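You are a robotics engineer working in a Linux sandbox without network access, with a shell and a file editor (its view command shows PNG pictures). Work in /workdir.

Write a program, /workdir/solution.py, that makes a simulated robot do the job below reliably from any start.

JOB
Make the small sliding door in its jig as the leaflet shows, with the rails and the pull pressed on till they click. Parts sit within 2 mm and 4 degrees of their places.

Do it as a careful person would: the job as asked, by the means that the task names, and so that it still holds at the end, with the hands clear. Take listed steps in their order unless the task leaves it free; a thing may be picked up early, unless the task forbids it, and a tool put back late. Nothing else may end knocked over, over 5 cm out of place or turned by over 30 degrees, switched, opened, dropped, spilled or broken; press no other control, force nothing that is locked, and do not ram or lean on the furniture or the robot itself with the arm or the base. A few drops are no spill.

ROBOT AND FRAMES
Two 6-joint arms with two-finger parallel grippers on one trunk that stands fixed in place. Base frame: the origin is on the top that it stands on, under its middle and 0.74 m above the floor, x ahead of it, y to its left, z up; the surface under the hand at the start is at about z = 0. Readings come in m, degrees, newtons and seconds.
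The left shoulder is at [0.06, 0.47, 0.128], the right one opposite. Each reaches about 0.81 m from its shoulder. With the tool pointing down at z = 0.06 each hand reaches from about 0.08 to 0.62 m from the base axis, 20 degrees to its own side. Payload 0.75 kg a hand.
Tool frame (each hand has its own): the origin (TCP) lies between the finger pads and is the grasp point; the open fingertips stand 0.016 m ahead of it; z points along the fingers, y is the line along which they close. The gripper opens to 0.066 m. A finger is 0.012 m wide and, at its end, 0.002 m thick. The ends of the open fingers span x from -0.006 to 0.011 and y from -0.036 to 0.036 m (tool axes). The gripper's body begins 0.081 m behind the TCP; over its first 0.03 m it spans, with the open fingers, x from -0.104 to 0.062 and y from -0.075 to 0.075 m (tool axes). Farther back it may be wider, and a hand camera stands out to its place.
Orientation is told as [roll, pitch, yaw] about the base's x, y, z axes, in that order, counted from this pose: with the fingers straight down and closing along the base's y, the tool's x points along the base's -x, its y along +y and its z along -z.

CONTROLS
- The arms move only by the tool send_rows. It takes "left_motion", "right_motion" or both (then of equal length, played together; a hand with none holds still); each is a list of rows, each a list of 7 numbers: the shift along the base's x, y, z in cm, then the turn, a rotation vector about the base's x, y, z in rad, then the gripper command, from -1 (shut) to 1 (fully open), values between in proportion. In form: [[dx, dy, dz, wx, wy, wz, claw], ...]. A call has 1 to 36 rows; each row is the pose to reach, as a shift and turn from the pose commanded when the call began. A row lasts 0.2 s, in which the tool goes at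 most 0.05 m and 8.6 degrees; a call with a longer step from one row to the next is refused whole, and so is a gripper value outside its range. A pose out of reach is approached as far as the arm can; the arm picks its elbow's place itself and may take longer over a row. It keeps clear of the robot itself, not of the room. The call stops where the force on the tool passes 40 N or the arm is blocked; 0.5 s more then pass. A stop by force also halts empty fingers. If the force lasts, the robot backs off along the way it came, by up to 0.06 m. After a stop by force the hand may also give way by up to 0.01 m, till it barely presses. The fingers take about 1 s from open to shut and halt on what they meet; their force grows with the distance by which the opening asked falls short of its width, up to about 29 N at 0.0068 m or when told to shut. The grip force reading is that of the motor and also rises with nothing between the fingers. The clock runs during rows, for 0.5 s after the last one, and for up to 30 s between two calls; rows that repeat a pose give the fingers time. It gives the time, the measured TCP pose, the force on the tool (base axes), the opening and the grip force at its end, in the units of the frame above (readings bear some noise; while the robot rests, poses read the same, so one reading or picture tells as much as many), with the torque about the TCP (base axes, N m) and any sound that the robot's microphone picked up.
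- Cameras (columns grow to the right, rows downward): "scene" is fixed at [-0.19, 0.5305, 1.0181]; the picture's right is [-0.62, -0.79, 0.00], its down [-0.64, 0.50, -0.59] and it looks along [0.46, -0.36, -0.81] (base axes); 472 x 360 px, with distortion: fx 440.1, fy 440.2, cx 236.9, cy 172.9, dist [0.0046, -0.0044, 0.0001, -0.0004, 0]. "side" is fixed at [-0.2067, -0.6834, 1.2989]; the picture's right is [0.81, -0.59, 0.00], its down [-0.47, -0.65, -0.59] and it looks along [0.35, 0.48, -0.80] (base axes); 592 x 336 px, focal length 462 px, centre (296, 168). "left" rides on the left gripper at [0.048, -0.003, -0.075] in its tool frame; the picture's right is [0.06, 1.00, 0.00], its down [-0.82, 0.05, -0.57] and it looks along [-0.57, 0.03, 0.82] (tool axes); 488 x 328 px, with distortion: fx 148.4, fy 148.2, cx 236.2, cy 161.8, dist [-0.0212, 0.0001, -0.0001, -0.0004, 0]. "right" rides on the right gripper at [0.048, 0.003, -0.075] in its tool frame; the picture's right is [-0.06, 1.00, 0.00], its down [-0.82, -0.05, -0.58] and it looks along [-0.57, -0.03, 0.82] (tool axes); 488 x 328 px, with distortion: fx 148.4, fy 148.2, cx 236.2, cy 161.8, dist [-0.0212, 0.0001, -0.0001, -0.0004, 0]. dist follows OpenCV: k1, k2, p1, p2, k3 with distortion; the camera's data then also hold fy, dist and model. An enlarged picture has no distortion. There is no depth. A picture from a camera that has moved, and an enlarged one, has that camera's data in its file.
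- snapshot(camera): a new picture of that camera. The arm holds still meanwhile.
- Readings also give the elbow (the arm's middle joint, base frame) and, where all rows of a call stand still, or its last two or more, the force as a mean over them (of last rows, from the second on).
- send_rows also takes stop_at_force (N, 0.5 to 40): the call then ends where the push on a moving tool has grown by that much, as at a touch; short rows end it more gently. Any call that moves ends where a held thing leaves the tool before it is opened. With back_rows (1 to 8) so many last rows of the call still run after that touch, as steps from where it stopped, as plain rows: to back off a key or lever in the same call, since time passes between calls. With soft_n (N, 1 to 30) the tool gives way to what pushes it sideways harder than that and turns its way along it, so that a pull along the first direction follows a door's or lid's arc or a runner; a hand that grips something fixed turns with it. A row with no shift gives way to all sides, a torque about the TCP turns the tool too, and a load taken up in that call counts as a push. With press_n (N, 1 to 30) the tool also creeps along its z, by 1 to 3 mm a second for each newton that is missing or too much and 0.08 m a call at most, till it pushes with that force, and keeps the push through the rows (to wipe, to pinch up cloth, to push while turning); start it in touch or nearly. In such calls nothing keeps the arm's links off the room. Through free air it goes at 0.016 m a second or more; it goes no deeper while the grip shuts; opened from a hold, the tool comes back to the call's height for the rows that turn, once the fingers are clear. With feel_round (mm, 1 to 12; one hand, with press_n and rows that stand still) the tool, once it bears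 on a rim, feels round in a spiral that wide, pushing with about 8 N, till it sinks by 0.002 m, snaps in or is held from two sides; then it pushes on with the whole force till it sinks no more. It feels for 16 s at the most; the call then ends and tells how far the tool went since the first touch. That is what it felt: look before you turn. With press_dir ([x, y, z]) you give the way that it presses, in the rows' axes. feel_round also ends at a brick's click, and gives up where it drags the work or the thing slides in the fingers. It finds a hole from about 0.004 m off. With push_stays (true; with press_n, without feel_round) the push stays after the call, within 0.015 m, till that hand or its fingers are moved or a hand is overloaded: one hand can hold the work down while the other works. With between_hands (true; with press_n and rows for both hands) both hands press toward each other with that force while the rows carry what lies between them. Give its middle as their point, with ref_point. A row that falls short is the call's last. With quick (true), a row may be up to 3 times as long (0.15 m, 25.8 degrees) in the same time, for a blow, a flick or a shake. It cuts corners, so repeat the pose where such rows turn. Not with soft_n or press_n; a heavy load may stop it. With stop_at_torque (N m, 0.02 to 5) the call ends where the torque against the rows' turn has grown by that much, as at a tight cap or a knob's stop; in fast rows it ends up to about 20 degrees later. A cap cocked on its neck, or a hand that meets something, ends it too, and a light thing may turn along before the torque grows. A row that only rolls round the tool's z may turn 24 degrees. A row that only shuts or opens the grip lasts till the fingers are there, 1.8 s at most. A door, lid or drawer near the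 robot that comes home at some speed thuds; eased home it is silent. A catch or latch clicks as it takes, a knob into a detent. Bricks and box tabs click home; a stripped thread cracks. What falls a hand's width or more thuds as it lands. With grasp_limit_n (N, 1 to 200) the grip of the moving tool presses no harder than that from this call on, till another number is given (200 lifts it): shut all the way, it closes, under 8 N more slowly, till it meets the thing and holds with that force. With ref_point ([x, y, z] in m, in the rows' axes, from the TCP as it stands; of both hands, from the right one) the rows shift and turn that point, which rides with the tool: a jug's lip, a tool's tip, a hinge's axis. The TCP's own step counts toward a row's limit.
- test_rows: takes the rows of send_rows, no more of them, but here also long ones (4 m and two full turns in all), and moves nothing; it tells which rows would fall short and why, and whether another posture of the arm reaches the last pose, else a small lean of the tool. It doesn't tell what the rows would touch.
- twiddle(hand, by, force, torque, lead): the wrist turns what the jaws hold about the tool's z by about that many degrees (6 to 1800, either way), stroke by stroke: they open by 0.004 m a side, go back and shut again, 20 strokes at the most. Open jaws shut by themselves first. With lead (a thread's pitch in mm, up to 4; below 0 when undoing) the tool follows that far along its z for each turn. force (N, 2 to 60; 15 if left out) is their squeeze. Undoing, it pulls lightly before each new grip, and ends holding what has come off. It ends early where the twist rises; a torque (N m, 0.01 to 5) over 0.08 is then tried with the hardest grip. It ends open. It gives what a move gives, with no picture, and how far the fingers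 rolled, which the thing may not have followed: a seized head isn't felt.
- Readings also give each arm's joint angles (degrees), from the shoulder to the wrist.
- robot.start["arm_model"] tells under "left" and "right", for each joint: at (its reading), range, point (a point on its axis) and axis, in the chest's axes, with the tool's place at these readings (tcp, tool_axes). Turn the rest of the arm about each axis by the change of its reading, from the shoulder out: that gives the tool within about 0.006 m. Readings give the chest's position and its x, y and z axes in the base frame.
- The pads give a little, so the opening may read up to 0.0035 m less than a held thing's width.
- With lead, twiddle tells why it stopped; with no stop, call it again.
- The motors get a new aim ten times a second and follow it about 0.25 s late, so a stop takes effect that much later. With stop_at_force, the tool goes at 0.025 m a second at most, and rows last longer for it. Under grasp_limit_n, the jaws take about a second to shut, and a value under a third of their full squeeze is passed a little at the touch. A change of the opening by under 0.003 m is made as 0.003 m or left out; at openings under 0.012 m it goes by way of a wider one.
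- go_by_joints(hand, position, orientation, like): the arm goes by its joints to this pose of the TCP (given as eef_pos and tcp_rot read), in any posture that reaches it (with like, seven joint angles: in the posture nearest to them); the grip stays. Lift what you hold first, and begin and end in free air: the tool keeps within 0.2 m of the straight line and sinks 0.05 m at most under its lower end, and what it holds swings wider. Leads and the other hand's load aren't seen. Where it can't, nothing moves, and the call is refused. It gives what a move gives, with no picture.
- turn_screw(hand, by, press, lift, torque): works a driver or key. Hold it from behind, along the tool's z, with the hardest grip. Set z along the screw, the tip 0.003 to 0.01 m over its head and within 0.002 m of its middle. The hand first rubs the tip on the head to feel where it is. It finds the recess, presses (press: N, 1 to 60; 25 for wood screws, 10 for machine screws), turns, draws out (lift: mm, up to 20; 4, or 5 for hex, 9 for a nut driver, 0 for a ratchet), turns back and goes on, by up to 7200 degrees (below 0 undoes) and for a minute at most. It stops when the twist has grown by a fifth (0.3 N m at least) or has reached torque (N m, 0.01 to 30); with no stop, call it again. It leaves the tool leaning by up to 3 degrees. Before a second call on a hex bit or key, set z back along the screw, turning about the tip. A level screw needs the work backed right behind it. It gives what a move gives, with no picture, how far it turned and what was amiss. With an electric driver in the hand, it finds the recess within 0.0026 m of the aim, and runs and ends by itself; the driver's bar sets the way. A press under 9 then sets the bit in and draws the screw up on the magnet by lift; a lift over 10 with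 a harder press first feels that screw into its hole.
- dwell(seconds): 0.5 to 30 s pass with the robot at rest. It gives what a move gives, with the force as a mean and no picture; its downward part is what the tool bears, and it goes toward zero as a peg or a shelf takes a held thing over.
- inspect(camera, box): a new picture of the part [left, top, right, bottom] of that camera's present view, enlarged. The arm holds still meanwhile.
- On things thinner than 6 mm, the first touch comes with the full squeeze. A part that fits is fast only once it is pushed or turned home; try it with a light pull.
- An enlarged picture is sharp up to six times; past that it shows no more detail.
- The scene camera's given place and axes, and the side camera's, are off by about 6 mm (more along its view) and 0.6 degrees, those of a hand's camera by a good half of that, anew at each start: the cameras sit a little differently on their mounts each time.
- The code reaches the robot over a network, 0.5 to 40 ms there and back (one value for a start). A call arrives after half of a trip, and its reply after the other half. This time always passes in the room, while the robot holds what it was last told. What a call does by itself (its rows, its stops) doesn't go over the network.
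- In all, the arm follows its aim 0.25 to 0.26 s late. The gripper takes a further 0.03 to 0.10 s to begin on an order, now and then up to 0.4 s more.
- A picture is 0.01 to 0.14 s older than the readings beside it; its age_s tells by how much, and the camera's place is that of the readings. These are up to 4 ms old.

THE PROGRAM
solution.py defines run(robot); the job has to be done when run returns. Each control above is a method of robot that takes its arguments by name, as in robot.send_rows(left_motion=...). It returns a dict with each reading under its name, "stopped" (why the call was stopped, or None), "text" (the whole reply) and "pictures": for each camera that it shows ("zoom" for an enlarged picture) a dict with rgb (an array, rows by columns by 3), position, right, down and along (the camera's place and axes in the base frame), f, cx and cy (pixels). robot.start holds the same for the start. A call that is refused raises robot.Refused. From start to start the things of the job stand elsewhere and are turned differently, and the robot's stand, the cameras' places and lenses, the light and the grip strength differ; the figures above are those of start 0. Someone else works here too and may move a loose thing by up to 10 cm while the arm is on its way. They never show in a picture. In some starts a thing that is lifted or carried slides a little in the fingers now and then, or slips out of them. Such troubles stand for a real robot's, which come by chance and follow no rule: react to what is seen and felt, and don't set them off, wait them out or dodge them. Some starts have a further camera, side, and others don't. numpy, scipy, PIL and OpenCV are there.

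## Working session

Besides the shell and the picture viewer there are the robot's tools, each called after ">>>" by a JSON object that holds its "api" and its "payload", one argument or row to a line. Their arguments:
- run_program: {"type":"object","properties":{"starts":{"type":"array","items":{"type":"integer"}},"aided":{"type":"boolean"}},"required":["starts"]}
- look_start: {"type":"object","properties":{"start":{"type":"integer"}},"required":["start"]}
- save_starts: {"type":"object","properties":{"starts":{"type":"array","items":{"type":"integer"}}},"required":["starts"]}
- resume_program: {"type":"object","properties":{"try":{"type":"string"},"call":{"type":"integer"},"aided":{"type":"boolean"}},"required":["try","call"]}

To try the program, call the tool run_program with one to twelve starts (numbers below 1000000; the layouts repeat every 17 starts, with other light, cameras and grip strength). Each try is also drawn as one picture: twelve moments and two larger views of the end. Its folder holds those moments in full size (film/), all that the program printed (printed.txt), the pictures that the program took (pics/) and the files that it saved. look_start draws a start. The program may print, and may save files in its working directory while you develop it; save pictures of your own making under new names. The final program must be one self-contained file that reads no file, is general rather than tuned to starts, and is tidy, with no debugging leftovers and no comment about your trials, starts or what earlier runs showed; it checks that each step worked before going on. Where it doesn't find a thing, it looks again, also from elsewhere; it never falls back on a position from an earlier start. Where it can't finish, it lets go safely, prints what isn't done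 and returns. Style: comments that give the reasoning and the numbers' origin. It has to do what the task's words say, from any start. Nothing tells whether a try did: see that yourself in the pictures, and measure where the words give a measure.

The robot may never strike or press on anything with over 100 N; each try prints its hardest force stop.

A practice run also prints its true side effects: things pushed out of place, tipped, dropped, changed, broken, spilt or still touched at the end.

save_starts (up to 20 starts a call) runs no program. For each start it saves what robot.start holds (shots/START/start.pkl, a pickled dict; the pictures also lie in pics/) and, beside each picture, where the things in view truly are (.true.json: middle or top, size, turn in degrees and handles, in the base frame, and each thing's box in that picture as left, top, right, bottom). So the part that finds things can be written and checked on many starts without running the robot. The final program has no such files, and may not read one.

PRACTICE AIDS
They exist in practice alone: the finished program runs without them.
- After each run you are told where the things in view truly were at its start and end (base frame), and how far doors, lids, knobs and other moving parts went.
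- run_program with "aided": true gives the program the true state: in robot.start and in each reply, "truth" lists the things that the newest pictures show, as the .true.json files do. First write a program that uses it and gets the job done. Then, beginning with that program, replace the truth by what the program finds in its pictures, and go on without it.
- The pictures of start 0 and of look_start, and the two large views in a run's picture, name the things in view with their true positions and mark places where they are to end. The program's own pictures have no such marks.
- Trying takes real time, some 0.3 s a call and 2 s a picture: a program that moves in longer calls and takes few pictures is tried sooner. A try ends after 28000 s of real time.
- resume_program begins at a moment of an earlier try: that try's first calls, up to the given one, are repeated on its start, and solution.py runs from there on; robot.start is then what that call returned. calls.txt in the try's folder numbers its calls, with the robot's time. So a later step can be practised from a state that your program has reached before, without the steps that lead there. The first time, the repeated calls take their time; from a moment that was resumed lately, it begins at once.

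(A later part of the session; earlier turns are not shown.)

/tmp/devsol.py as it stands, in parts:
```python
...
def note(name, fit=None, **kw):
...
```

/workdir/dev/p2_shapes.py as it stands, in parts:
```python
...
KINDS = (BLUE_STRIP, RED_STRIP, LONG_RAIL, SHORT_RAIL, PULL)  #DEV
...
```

>>> {"api": "run_program", "payload": {
  "starts": [188,189,190,191,192,193,194,195,196,197,198,199]
}}

```text
start 188: the program ran to its end; ended at 964 s after 1090 calls; force stops 0; side effects: none; picture: runs/043_start188/film.png
truly, at the start (base frame, m): red blossom strip middle [0.114, 0.226, 0.018], turned -88.0 degrees; blue wave strip middle [0.291, -0.388, 0.018], turned -78.0 degrees; long black rail middle [0.264, 0.304, 0.006], turned -86.0 degrees; short black rail middle [0.039, -0.248, 0.006], turned 104.0 degrees; long black rail middle [0.348, 0.336, 0.006], turned 91.0 degrees; short black rail middle [0.169, -0.264, 0.006], turned 89.0 degrees; brass pull middle [0.071, -0.337, 0.007], turned 95.0 degrees; sliding door core middle [0.231, -0.08, 0.015], turned -90.0 degrees; door leaflet middle [0.535, -0.062, 0.133], turned -83.0 degrees
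truly, at the end (base frame, m): red blossom strip middle [0.259, -0.081, 0.016], turned -90.0 degrees; blue wave strip middle [0.202, -0.081, 0.016], turned -90.0 degrees; long black rail middle [0.292, -0.081, 0.024], turned -90.0 degrees; short black rail middle [0.23, -0.221, 0.024], turned 90.0 degrees; long black rail middle [0.168, -0.081, 0.024], turned 90.0 degrees; short black rail middle [0.23, 0.059, 0.024], turned 90.0 degrees; brass pull middle [0.23, 0.014, 0.015], turned 62.0 degrees; strip rest middle [0.287, -0.389, 0.008], turned -74.0 degrees; strip rest middle [0.114, 0.226, 0.008], turned -89.0 degrees
Setback: the blue strip slipped out of the fingers.
The door is assembled.

start 189: the program ran to its end; ended at 723 s after 833 calls; force stops 0; side effects: none; picture: runs/043_start189/film.png
truly, at the start (base frame, m): red blossom strip middle [0.259, 0.303, 0.018], turned -101.0 degrees; blue wave strip middle [0.255, -0.351, 0.018], turned -101.0 degrees; long black rail middle [0.453, 0.151, 0.006], turned 88.0 degrees; short black rail middle [0.443, -0.205, 0.006], turned -88.0 degrees; long black rail middle [0.348, 0.321, 0.006], turned -87.0 degrees; short black rail middle [0.092, -0.316, 0.006], turned -124.0 degrees; brass pull middle [0.509, -0.358, 0.007], turned 72.0 degrees; sliding door core middle [0.281, -0.03, 0.015], turned -90.0 degrees; door leaflet middle [0.609, 0.09, 0.133], turned -91.0 degrees
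truly, at the end (base frame, m): red blossom strip middle [0.309, -0.031, 0.016], turned -90.0 degrees; blue wave strip middle [0.252, -0.031, 0.016], turned -90.0 degrees; long black rail middle [0.218, -0.031, 0.024], turned 90.0 degrees; short black rail middle [0.28, -0.171, 0.024], turned -90.0 degrees; long black rail middle [0.342, -0.031, 0.024], turned -90.0 degrees; short black rail middle [0.28, 0.109, 0.024], turned -90.0 degrees; brass pull middle [0.28, 0.064, 0.015], turned 119.0 degrees; strip rest middle [0.255, -0.351, 0.008], turned -100.0 degrees; strip rest middle [0.259, 0.303, 0.008], turned -102.0 degrees
The door is assembled.

start 190: the program ran to its end; ended at 1023 s after 1104 calls; force stops 0; side effects: none; picture: runs/043_start190/film.png
truly, at the start (base frame, m): red blossom strip middle [0.098, 0.188, 0.018], turned -108.0 degrees; blue wave strip middle [0.228, -0.374, 0.018], turned -74.0 degrees; long black rail middle [0.442, 0.304, 0.006], turned 93.0 degrees; short black rail middle [0.431, -0.005, 0.006], turned 21.0 degrees; long black rail middle [0.288, 0.341, 0.006], turned 115.0 degrees; short black rail middle [0.389, -0.361, 0.006], turned -166.0 degrees; brass pull middle [0.362, -0.484, 0.007], turned 69.0 degrees; sliding door core middle [0.281, -0.03, 0.015], turned -90.0 degrees; door leaflet middle [0.59, 0.013, 0.133], turned -91.0 degrees; strip rest middle [0.228, -0.374, 0.008], turned -72.0 degrees
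truly, at the end (base frame, m): red blossom strip middle [0.308, -0.029, 0.016], turned -90.0 degrees; blue wave strip middle [0.251, -0.03, 0.016], turned -90.0 degrees; long black rail middle [0.218, -0.029, 0.024], turned 90.0 degrees; short black rail middle [0.28, 0.111, 0.024], turned 90.0 degrees; long black rail middle [0.342, -0.029, 0.024], turned 90.0 degrees; short black rail middle [0.28, -0.169, 0.024], turned -90.0 degrees; brass pull middle [0.28, 0.066, 0.015], turned 142.0 degrees; strip rest middle [0.228, -0.374, 0.008], turned -72.0 degrees; strip rest middle [0.098, 0.188, 0.008], turned -109.0 degrees
Setback: the blue strip slipped out of the fingers.
Setback: the blue strip slipped out of the fingers.
Setback: the pull slipped out of the fingers.
The door is assembled.

start 191: the program ran to its end; ended at 796 s after 945 calls; force stops 0; side effects: none; picture: runs/043_start191/film.png
truly, at the start (base frame, m): red blossom strip middle [0.245, 0.454, 0.018], turned -91.0 degrees; blue wave strip middle [0.177, -0.295, 0.018], turned -71.0 degrees; long black rail middle [0.35, 0.445, 0.006], turned -74.0 degrees; short black rail middle [0.317, -0.205, 0.006], turned -166.0 degrees; long black rail middle [0.131, 0.106, 0.006], turned 83.0 degrees; short black rail middle [0.419, -0.235, 0.006], turned 36.0 degrees; brass pull middle [0.355, -0.384, 0.007], turned 107.0 degrees; strip rest middle [0.245, 0.454, 0.008], turned -92.0 degrees; strip rest middle [0.177, -0.295, 0.008], turned -70.0 degrees; sliding door core middle [0.281, 0.07, 0.015], turned -90.0 degrees
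truly, at the end (base frame, m): red blossom strip middle [0.308, 0.071, 0.016], turned -90.0 degrees; blue wave strip middle [0.251, 0.071, 0.016], turned -90.0 degrees; long black rail middle [0.342, 0.071, 0.024], turned -90.0 degrees; short black rail middle [0.28, 0.211, 0.024], turned -90.0 degrees; long black rail middle [0.218, 0.071, 0.024], turned 90.0 degrees; short black rail middle [0.28, -0.069, 0.024], turned 90.0 degrees; brass pull middle [0.28, 0.166, 0.015], turned -173.0 degrees; strip rest middle [0.245, 0.454, 0.008], turned -92.0 degrees; strip rest middle [0.177, -0.295, 0.008], turned -70.0 degrees
The door is assembled.

start 192: the program ran to its end; ended at 891 s after 1014 calls; force stops 0; side effects: none; picture: runs/043_start192/film.png
truly, at the start (base frame, m): red blossom strip middle [0.084, 0.168, 0.018], turned -90.0 degrees; blue wave strip middle [0.214, -0.417, 0.018], turned -89.0 degrees; long black rail middle [0.181, 0.288, 0.006], turned -105.0 degrees; short black rail middle [0.341, -0.399, 0.006], turned 145.0 degrees; long black rail middle [0.389, 0.248, 0.006], turned -101.0 degrees; short black rail middle [0.087, -0.201, 0.006], turned -45.0 degrees; brass pull middle [0.437, -0.45, 0.007], turned 81.0 degrees; sliding door core middle [0.281, -0.08, 0.015], turned -90.0 degrees; door leaflet middle [0.553, -0.165, 0.133], turned -86.0 degrees; strip rest middle [0.214, -0.417, 0.008], turned -88.0 degrees
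truly, at the end (base frame, m): red blossom strip middle [0.309, -0.081, 0.016], turned -90.0 degrees; blue wave strip middle [0.252, -0.081, 0.016], turned -90.0 degrees; long black rail middle [0.218, -0.081, 0.024], turned 90.0 degrees; short black rail middle [0.28, 0.059, 0.024], turned -90.0 degrees; long black rail middle [0.342, -0.081, 0.024], turned -90.0 degrees; short black rail middle [0.281, -0.221, 0.024], turned -90.0 degrees; brass pull middle [0.28, 0.014, 0.015], turned 118.0 degrees; strip rest middle [0.214, -0.417, 0.008], turned -88.0 degrees; door leaflet middle [0.553, -0.165, 0.133], turned -86.0 degrees
Setback: the long rail has moved.
The door is assembled.

start 193: the program ran to its end; ended at 743 s after 882 calls; force stops 0; side effects: none; picture: runs/043_start193/film.png
truly, at the start (base frame, m): red blossom strip middle [0.107, 0.244, 0.018], turned -117.0 degrees; blue wave strip middle [0.228, -0.307, 0.018], turned -94.0 degrees; long black rail middle [0.289, 0.369, 0.006], turned -94.0 degrees; short black rail middle [0.381, -0.177, 0.006], turned -100.0 degrees; long black rail middle [0.365, 0.363, 0.006], turned -80.0 degrees; short black rail middle [0.393, -0.279, 0.006], turned -164.0 degrees; brass pull middle [0.091, -0.1, 0.007], turned 177.0 degrees; sliding door core middle [0.281, 0.02, 0.015], turned -90.0 degrees; door leaflet middle [0.561, 0.084, 0.133], turned -81.0 degrees; strip rest middle [0.107, 0.244, 0.008], turned -118.0 degrees
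truly, at the end (base frame, m): red blossom strip middle [0.309, 0.021, 0.016], turned -90.0 degrees; blue wave strip middle [0.251, 0.021, 0.016], turned -90.0 degrees; long black rail middle [0.218, 0.021, 0.024], turned -90.0 degrees; short black rail middle [0.28, -0.119, 0.024], turned -90.0 degrees; long black rail middle [0.342, 0.021, 0.024], turned -90.0 degrees; short black rail middle [0.28, 0.161, 0.024], turned -90.0 degrees; brass pull middle [0.28, 0.116, 0.015], turned -160.0 degrees; strip rest middle [0.228, -0.306, 0.008], turned -92.0 degrees; strip rest middle [0.107, 0.244, 0.008], turned -118.0 degrees
The door is assembled.

start 194: the program ran to its end; ended at 921 s after 1011 calls; force stops 0; side effects: none; picture: runs/043_start194/film.png
truly, at the start (base frame, m): red blossom strip middle [0.235, 0.401, 0.018], turned -95.0 degrees; blue wave strip middle [0.222, -0.251, 0.018], turned -92.0 degrees; long black rail middle [0.107, 0.168, 0.006], turned 74.0 degrees; short black rail middle [0.339, -0.147, 0.006], turned -151.0 degrees; long black rail middle [0.499, 0.413, 0.006], turned -146.0 degrees; short black rail middle [0.429, -0.189, 0.006], turned 9.0 degrees; brass pull middle [0.096, -0.171, 0.007], turned 68.0 degrees; sliding door core middle [0.281, 0.07, 0.015], turned -90.0 degrees
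truly, at the end (base frame, m): red blossom strip middle [0.31, 0.069, 0.016], turned -90.0 degrees; blue wave strip middle [0.253, 0.07, 0.016], turned -90.0 degrees; long black rail middle [0.219, 0.069, 0.024], turned 90.0 degrees; short black rail middle [0.282, -0.07, 0.024], turned -90.0 degrees; long black rail middle [0.343, 0.07, 0.024], turned 90.0 degrees; short black rail middle [0.281, 0.21, 0.024], turned 90.0 degrees; brass pull middle [0.281, 0.165, 0.015], turned 61.0 degrees; strip rest middle [0.235, 0.401, 0.008], turned -97.0 degrees; strip rest middle [0.222, -0.251, 0.008], turned -91.0 degrees
Setback: the long rail has moved.
The door is assembled.

start 195: the program ran to its end; ended at 814 s after 935 calls; force stops 0; side effects: none; picture: runs/043_start195/film.png
truly, at the start (base frame, m): red blossom strip middle [0.135, 0.221, 0.018], turned -86.0 degrees; blue wave strip middle [0.221, -0.365, 0.018], turned -91.0 degrees; long black rail middle [0.283, 0.365, 0.006], turned -92.0 degrees; short black rail middle [0.141, -0.22, 0.006], turned -3.0 degrees; long black rail middle [0.407, 0.308, 0.006], turned -93.0 degrees; short black rail middle [0.34, -0.367, 0.006], turned -124.0 degrees; brass pull middle [0.321, -0.462, 0.007], turned -39.0 degrees; sliding door core middle [0.281, -0.03, 0.015], turned -90.0 degrees; door leaflet middle [0.58, 0.014, 0.133], turned -99.0 degrees; strip rest middle [0.221, -0.365, 0.008], turned -90.0 degrees
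truly, at the end (base frame, m): red blossom strip middle [0.309, -0.029, 0.016], turned -90.0 degrees; blue wave strip middle [0.252, -0.029, 0.016], turned -90.0 degrees; long black rail middle [0.218, -0.029, 0.024], turned -90.0 degrees; short black rail middle [0.28, 0.111, 0.024], turned 90.0 degrees; long black rail middle [0.342, -0.029, 0.024], turned -90.0 degrees; short black rail middle [0.28, -0.169, 0.024], turned -90.0 degrees; brass pull middle [0.28, 0.066, 0.015], turned -100.0 degrees; strip rest middle [0.221, -0.365, 0.008], turned -90.0 degrees; strip rest middle [0.135, 0.221, 0.008], turned -87.0 degrees
The door is assembled.

start 196: the program ran to its end; ended at 902 s after 1055 calls; force stops 0; side effects: none; picture: runs/043_start196/film.png
truly, at the start (base frame, m): red blossom strip middle [0.137, 0.25, 0.018], turned -99.0 degrees; blue wave strip middle [0.108, -0.23, 0.018], turned -68.0 degrees; long black rail middle [0.434, 0.218, 0.006], turned 105.0 degrees; short black rail middle [0.452, -0.133, 0.006], turned 5.0 degrees; long black rail middle [0.322, 0.338, 0.006], turned -80.0 degrees; short black rail middle [0.298, -0.308, 0.006], turned 30.0 degrees; brass pull middle [0.283, -0.401, 0.007], turned 72.0 degrees; sliding door core middle [0.281, -0.03, 0.015], turned -90.0 degrees; door leaflet middle [0.618, -0.027, 0.133], turned -91.0 degrees; strip rest middle [0.108, -0.23, 0.008], turned -67.0 degrees
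truly, at the end (base frame, m): red blossom strip middle [0.308, -0.029, 0.016], turned -90.0 degrees; blue wave strip middle [0.251, -0.029, 0.016], turned -90.0 degrees; long black rail middle [0.342, -0.029, 0.024], turned 90.0 degrees; short black rail middle [0.28, 0.111, 0.024], turned 90.0 degrees; long black rail middle [0.218, -0.029, 0.024], turned -90.0 degrees; short black rail middle [0.28, -0.169, 0.024], turned 90.0 degrees; brass pull middle [0.28, 0.066, 0.015], turned 121.0 degrees; strip rest middle [0.137, 0.25, 0.008], turned -101.0 degrees; strip rest middle [0.108, -0.23, 0.008], turned -67.0 degrees
Setback: the long rail isn't in the fingers as it should be.
The door is assembled.

start 197: the program ran to its end; ended at 878 s after 1044 calls; force stops 0; side effects: none; picture: runs/043_start197/film.png
truly, at the start (base frame, m): red blossom strip middle [0.292, 0.421, 0.018], turned -103.0 degrees; blue wave strip middle [0.109, -0.194, 0.018], turned -116.0 degrees; long black rail middle [0.11, 0.161, 0.006], turned -84.0 degrees; short black rail middle [0.33, -0.172, 0.006], turned 94.0 degrees; long black rail middle [0.432, 0.356, 0.006], turned -75.0 degrees; short black rail middle [0.432, 0.002, 0.006], turned 142.0 degrees; brass pull middle [0.346, -0.291, 0.007], turned -121.0 degrees; sliding door core middle [0.281, 0.07, 0.015], turned -90.0 degrees; strip rest middle [0.292, 0.421, 0.008], turned -104.0 degrees; strip rest middle [0.109, -0.194, 0.008], turned -115.0 degrees; door leaflet middle [0.619, 0.087, 0.133], turned -91.0 degrees
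truly, at the end (base frame, m): red blossom strip middle [0.31, 0.071, 0.016], turned -90.0 degrees; blue wave strip middle [0.253, 0.071, 0.016], turned -90.0 degrees; long black rail middle [0.22, 0.071, 0.024], turned -90.0 degrees; short black rail middle [0.282, -0.069, 0.024], turned 90.0 degrees; long black rail middle [0.344, 0.071, 0.024], turned -90.0 degrees; short black rail middle [0.281, 0.211, 0.024], turned -90.0 degrees; brass pull middle [0.281, 0.166, 0.015], turned -70.0 degrees; strip rest middle [0.292, 0.421, 0.008], turned -104.0 degrees; strip rest middle [0.109, -0.194, 0.008], turned -115.0 degrees
The door is assembled.

start 198: the program ran to its end; ended at 740 s after 835 calls; force stops 0; side effects: none; picture: runs/043_start198/film.png
truly, at the start (base frame, m): red blossom strip middle [0.109, 0.189, 0.018], turned -96.0 degrees; blue wave strip middle [0.222, -0.366, 0.018], turned -91.0 degrees; long black rail middle [0.282, 0.307, 0.006], turned -91.0 degrees; short black rail middle [0.34, -0.395, 0.006], turned -81.0 degrees; long black rail middle [0.414, 0.223, 0.006], turned -98.0 degrees; short black rail middle [0.062, -0.203, 0.006], turned -161.0 degrees; brass pull middle [0.502, -0.273, 0.007], turned 37.0 degrees; sliding door core middle [0.281, -0.03, 0.015], turned -90.0 degrees; door leaflet middle [0.62, 0.001, 0.133], turned -90.0 degrees; strip rest middle [0.222, -0.366, 0.008], turned -89.0 degrees
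truly, at the end (base frame, m): red blossom strip middle [0.309, -0.029, 0.016], turned -90.0 degrees; blue wave strip middle [0.252, -0.029, 0.016], turned -90.0 degrees; long black rail middle [0.342, -0.029, 0.024], turned -90.0 degrees; short black rail middle [0.28, -0.169, 0.024], turned -90.0 degrees; long black rail middle [0.218, -0.029, 0.024], turned -90.0 degrees; short black rail middle [0.28, 0.111, 0.024], turned -90.0 degrees; brass pull middle [0.28, 0.066, 0.015], turned -81.0 degrees; strip rest middle [0.222, -0.366, 0.008], turned -89.0 degrees; strip rest middle [0.109, 0.189, 0.008], turned -98.0 degrees
The door is assembled.

start 199: the program ran to its end; ended at 760 s after 844 calls; force stops 0; side effects: none; picture: runs/043_start199/film.png
truly, at the start (base frame, m): red blossom strip middle [0.225, 0.326, 0.018], turned -88.0 degrees; blue wave strip middle [0.266, -0.359, 0.018], turned -95.0 degrees; long black rail middle [0.303, 0.35, 0.006], turned -85.0 degrees; short black rail middle [0.104, -0.028, 0.006], turned -175.0 degrees; long black rail middle [0.093, 0.246, 0.006], turned -113.0 degrees; short black rail middle [0.419, -0.428, 0.006], turned -27.0 degrees; brass pull middle [0.058, -0.286, 0.007], turned 7.0 degrees; strip rest middle [0.225, 0.326, 0.008], turned -90.0 degrees
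truly, at the end (base frame, m): red blossom strip middle [0.309, -0.029, 0.016], turned -90.0 degrees; blue wave strip middle [0.252, -0.029, 0.016], turned -90.0 degrees; long black rail middle [0.218, -0.029, 0.024], turned -90.0 degrees; short black rail middle [0.28, 0.111, 0.024], turned -90.0 degrees; long black rail middle [0.342, -0.029, 0.024], turned 90.0 degrees; short black rail middle [0.28, -0.169, 0.024], turned 90.0 degrees; brass pull middle [0.28, 0.066, 0.015], turned -113.0 degrees; strip rest middle [0.266, -0.359, 0.008], turned -94.0 degrees; strip rest middle [0.225, 0.326, 0.008], turned -90.0 degrees
The door is assembled.
```

>>> {"api": "run_program", "payload": {
  "starts": [200,201,202,203,204]
}}

```text
start 200: the program ran to its end; ended at 823 s after 963 calls; force stops 0; side effects: none; picture: runs/044_start200/film.png
truly, at the start (base frame, m): red blossom strip middle [0.14, 0.276, 0.018], turned -117.0 degrees; blue wave strip middle [0.255, -0.367, 0.018], turned -90.0 degrees; long black rail middle [0.312, 0.318, 0.006], turned 99.0 degrees; short black rail middle [0.378, -0.259, 0.006], turned -9.0 degrees; long black rail middle [0.428, 0.224, 0.006], turned 72.0 degrees; short black rail middle [0.448, -0.36, 0.006], turned -88.0 degrees; brass pull middle [0.011, -0.332, 0.007], turned -16.0 degrees; strip rest middle [0.255, -0.367, 0.008], turned -89.0 degrees; sliding door core middle [0.281, -0.03, 0.015], turned -90.0 degrees
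truly, at the end (base frame, m): red blossom strip middle [0.31, -0.03, 0.016], turned -90.0 degrees; blue wave strip middle [0.252, -0.03, 0.016], turned -90.0 degrees; long black rail middle [0.343, -0.03, 0.024], turned 90.0 degrees; short black rail middle [0.281, 0.11, 0.024], turned 90.0 degrees; long black rail middle [0.219, -0.029, 0.024], turned 90.0 degrees; short black rail middle [0.281, -0.17, 0.024], turned -90.0 degrees; brass pull middle [0.281, 0.065, 0.015], turned -123.0 degrees; strip rest middle [0.255, -0.367, 0.008], turned -89.0 degrees; strip rest middle [0.14, 0.276, 0.008], turned -118.0 degrees
The door is assembled.

start 201: the program ran to its end; ended at 768 s after 876 calls; force stops 0; side effects: none; picture: runs/044_start201/film.png
truly, at the start (base frame, m): red blossom strip middle [0.254, 0.45, 0.018], turned -81.0 degrees; blue wave strip middle [0.238, -0.254, 0.018], turned -88.0 degrees; long black rail middle [0.417, 0.303, 0.006], turned -89.0 degrees; short black rail middle [0.371, -0.171, 0.006], turned -123.0 degrees; long black rail middle [0.353, 0.491, 0.006], turned -96.0 degrees; short black rail middle [0.085, -0.028, 0.006], turned -14.0 degrees; brass pull middle [0.397, -0.28, 0.007], turned 89.0 degrees; sliding door core middle [0.231, 0.07, 0.015], turned -90.0 degrees; strip rest middle [0.254, 0.45, 0.008], turned -83.0 degrees; door leaflet middle [0.55, 0.134, 0.133], turned -91.0 degrees; strip rest middle [0.238, -0.254, 0.008], turned -87.0 degrees
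truly, at the end (base frame, m): red blossom strip middle [0.259, 0.07, 0.016], turned -90.0 degrees; blue wave strip middle [0.202, 0.069, 0.016], turned -90.0 degrees; long black rail middle [0.293, 0.07, 0.024], turned -90.0 degrees; short black rail middle [0.232, -0.071, 0.024], turned -90.0 degrees; long black rail middle [0.169, 0.069, 0.024], turned 90.0 degrees; short black rail middle [0.23, 0.209, 0.024], turned 90.0 degrees; brass pull middle [0.23, 0.164, 0.015], turned 116.0 degrees; strip rest middle [0.254, 0.45, 0.008], turned -83.0 degrees; strip rest middle [0.238, -0.254, 0.008], turned -87.0 degrees; door leaflet middle [0.55, 0.134, 0.133], turned -91.0 degrees
The door is assembled.

start 202: the program ran to its end; ended at 985 s after 1071 calls; force stops 0; side effects: none; picture: runs/044_start202/film.png
truly, at the start (base frame, m): red blossom strip middle [0.224, 0.388, 0.018], turned -88.0 degrees; blue wave strip middle [0.227, -0.26, 0.018], turned -117.0 degrees; long black rail middle [0.413, 0.414, 0.006], turned 87.0 degrees; short black rail middle [0.429, -0.103, 0.006], turned -1.0 degrees; long black rail middle [0.326, 0.403, 0.006], turned -94.0 degrees; short black rail middle [0.112, -0.034, 0.006], turned 90.0 degrees; brass pull middle [0.427, -0.358, 0.007], turned -89.0 degrees; strip rest middle [0.227, -0.26, 0.008], turned -115.0 degrees; door leaflet middle [0.579, 0.152, 0.133], turned -88.0 degrees; sliding door core middle [0.281, 0.07, 0.015], turned -90.0 degrees
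truly, at the end (base frame, m): red blossom strip middle [0.309, 0.071, 0.016], turned -90.0 degrees; blue wave strip middle [0.251, 0.071, 0.016], turned -90.0 degrees; long black rail middle [0.342, 0.071, 0.024], turned 90.0 degrees; short black rail middle [0.28, 0.211, 0.024], turned 90.0 degrees; long black rail middle [0.218, 0.071, 0.024], turned -90.0 degrees; short black rail middle [0.28, -0.069, 0.024], turned 90.0 degrees; brass pull middle [0.28, 0.166, 0.015], turned -37.0 degrees; strip rest middle [0.224, 0.388, 0.008], turned -89.0 degrees; strip rest middle [0.227, -0.26, 0.008], turned -115.0 degrees
Setback: the long rail slipped out of the fingers.
Setback: the pull slipped out of the fingers.
The door is assembled.

start 203: the program ran to its end; ended at 856 s after 943 calls; force stops 0; side effects: none; picture: runs/044_start203/film.png
truly, at the start (base frame, m): red blossom strip middle [0.226, 0.449, 0.018], turned -82.0 degrees; blue wave strip middle [0.225, -0.248, 0.018], turned -88.0 degrees; long black rail middle [0.057, 0.204, 0.006], turned 135.0 degrees; short black rail middle [0.427, 0.01, 0.006], turned -45.0 degrees; long black rail middle [0.363, 0.45, 0.006], turned 74.0 degrees; short black rail middle [0.371, -0.195, 0.006], turned 119.0 degrees; brass pull middle [0.083, -0.198, 0.007], turned -10.0 degrees; strip rest middle [0.226, 0.449, 0.008], turned -84.0 degrees; strip rest middle [0.225, -0.248, 0.008], turned -86.0 degrees
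truly, at the end (base frame, m): red blossom strip middle [0.308, 0.071, 0.016], turned -90.0 degrees; blue wave strip middle [0.251, 0.07, 0.016], turned -90.0 degrees; long black rail middle [0.218, 0.071, 0.024], turned 90.0 degrees; short black rail middle [0.28, 0.211, 0.024], turned -90.0 degrees; long black rail middle [0.342, 0.071, 0.024], turned 90.0 degrees; short black rail middle [0.28, -0.069, 0.024], turned 90.0 degrees; brass pull middle [0.28, 0.166, 0.015], turned -34.0 degrees; strip rest middle [0.226, 0.449, 0.008], turned -84.0 degrees; strip rest middle [0.225, -0.248, 0.008], turned -86.0 degrees
Setback: the red strip slipped out of the fingers.
Setback: the fingers missed the long rail.
The door is assembled.

start 204: the program ran to its end; ended at 885 s after 1022 calls; force stops 0; side effects: none; picture: runs/044_start204/film.png
truly, at the start (base frame, m): red blossom strip middle [0.253, 0.328, 0.018], turned -88.0 degrees; blue wave strip middle [0.198, -0.308, 0.018], turned -79.0 degrees; long black rail middle [0.123, 0.178, 0.006], turned 68.0 degrees; short black rail middle [0.384, -0.308, 0.006], turned -180.0 degrees; long black rail middle [0.433, 0.416, 0.006], turned 82.0 degrees; short black rail middle [0.377, -0.455, 0.006], turned 107.0 degrees; brass pull middle [0.49, -0.205, 0.007], turned -133.0 degrees; strip rest middle [0.198, -0.308, 0.008], turned -78.0 degrees; sliding door core middle [0.281, 0.02, 0.015], turned -90.0 degrees; door leaflet middle [0.581, 0.084, 0.133], turned -91.0 degrees
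truly, at the end (base frame, m): red blossom strip middle [0.309, 0.021, 0.016], turned -90.0 degrees; blue wave strip middle [0.252, 0.02, 0.016], turned -90.0 degrees; long black rail middle [0.342, 0.021, 0.024], turned 90.0 degrees; short black rail middle [0.281, -0.119, 0.024], turned -90.0 degrees; long black rail middle [0.218, 0.021, 0.024], turned 90.0 degrees; short black rail middle [0.28, 0.161, 0.024], turned -90.0 degrees; brass pull middle [0.28, 0.116, 0.015], turned -148.0 degrees; strip rest middle [0.253, 0.328, 0.008], turned -90.0 degrees; strip rest middle [0.198, -0.308, 0.008], turned -78.0 degrees
The door is assembled.
```

```bash
cd /workdir; cmp solution.py dev/old/solution_v16_final.py && cmp solution.py runs/044_start204/solution.py && echo same; awk 'length>120' solution.py | wc -l; grep -c "note(\|keep_map\|DEV\|KINDS\|truth\|open(" solution.py; python - <<'E'
import cv2,numpy as np,glob,os
ims=[]
for d in sorted(glob.glob('/workdir/runs/04[34]_start*')):
    fs=sorted(glob.glob(d+'/pics/*_left.png'),key=lambda f:int(os.path.basename(f).split('_')[0]))
    im=cv2.imread(fs[-6])[0:150,110:400]; im=cv2.resize(im,None,fx=1.3,fy=1.3,interpolation=cv2.INTER_CUBIC)
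    cv2.putText(im,d[-3:],(5,18),0,.6,(0,255,255),2); ims.append(im)
ims+=[ims[0]*0]*(-len(ims)%4)
cv2.imwrite('/tmp/m0.png',np.vstack([np.hstack(ims[i:i+4]) for i in range(0,len(ims),4)]))
E
```

```text
same
0
0
```

View /tmp/m0.png

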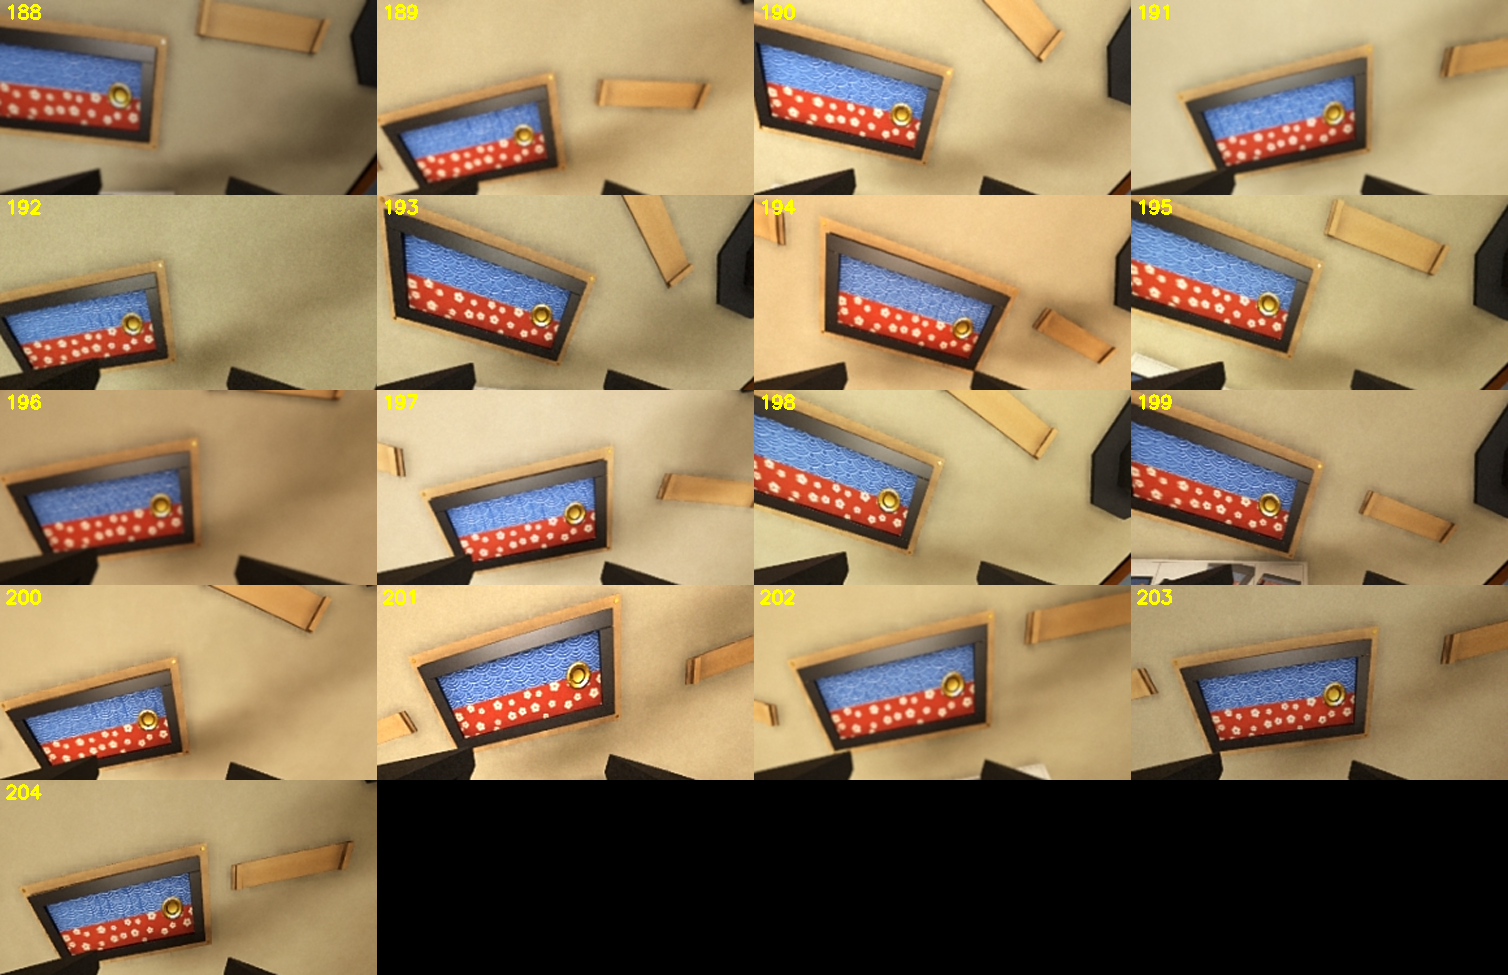

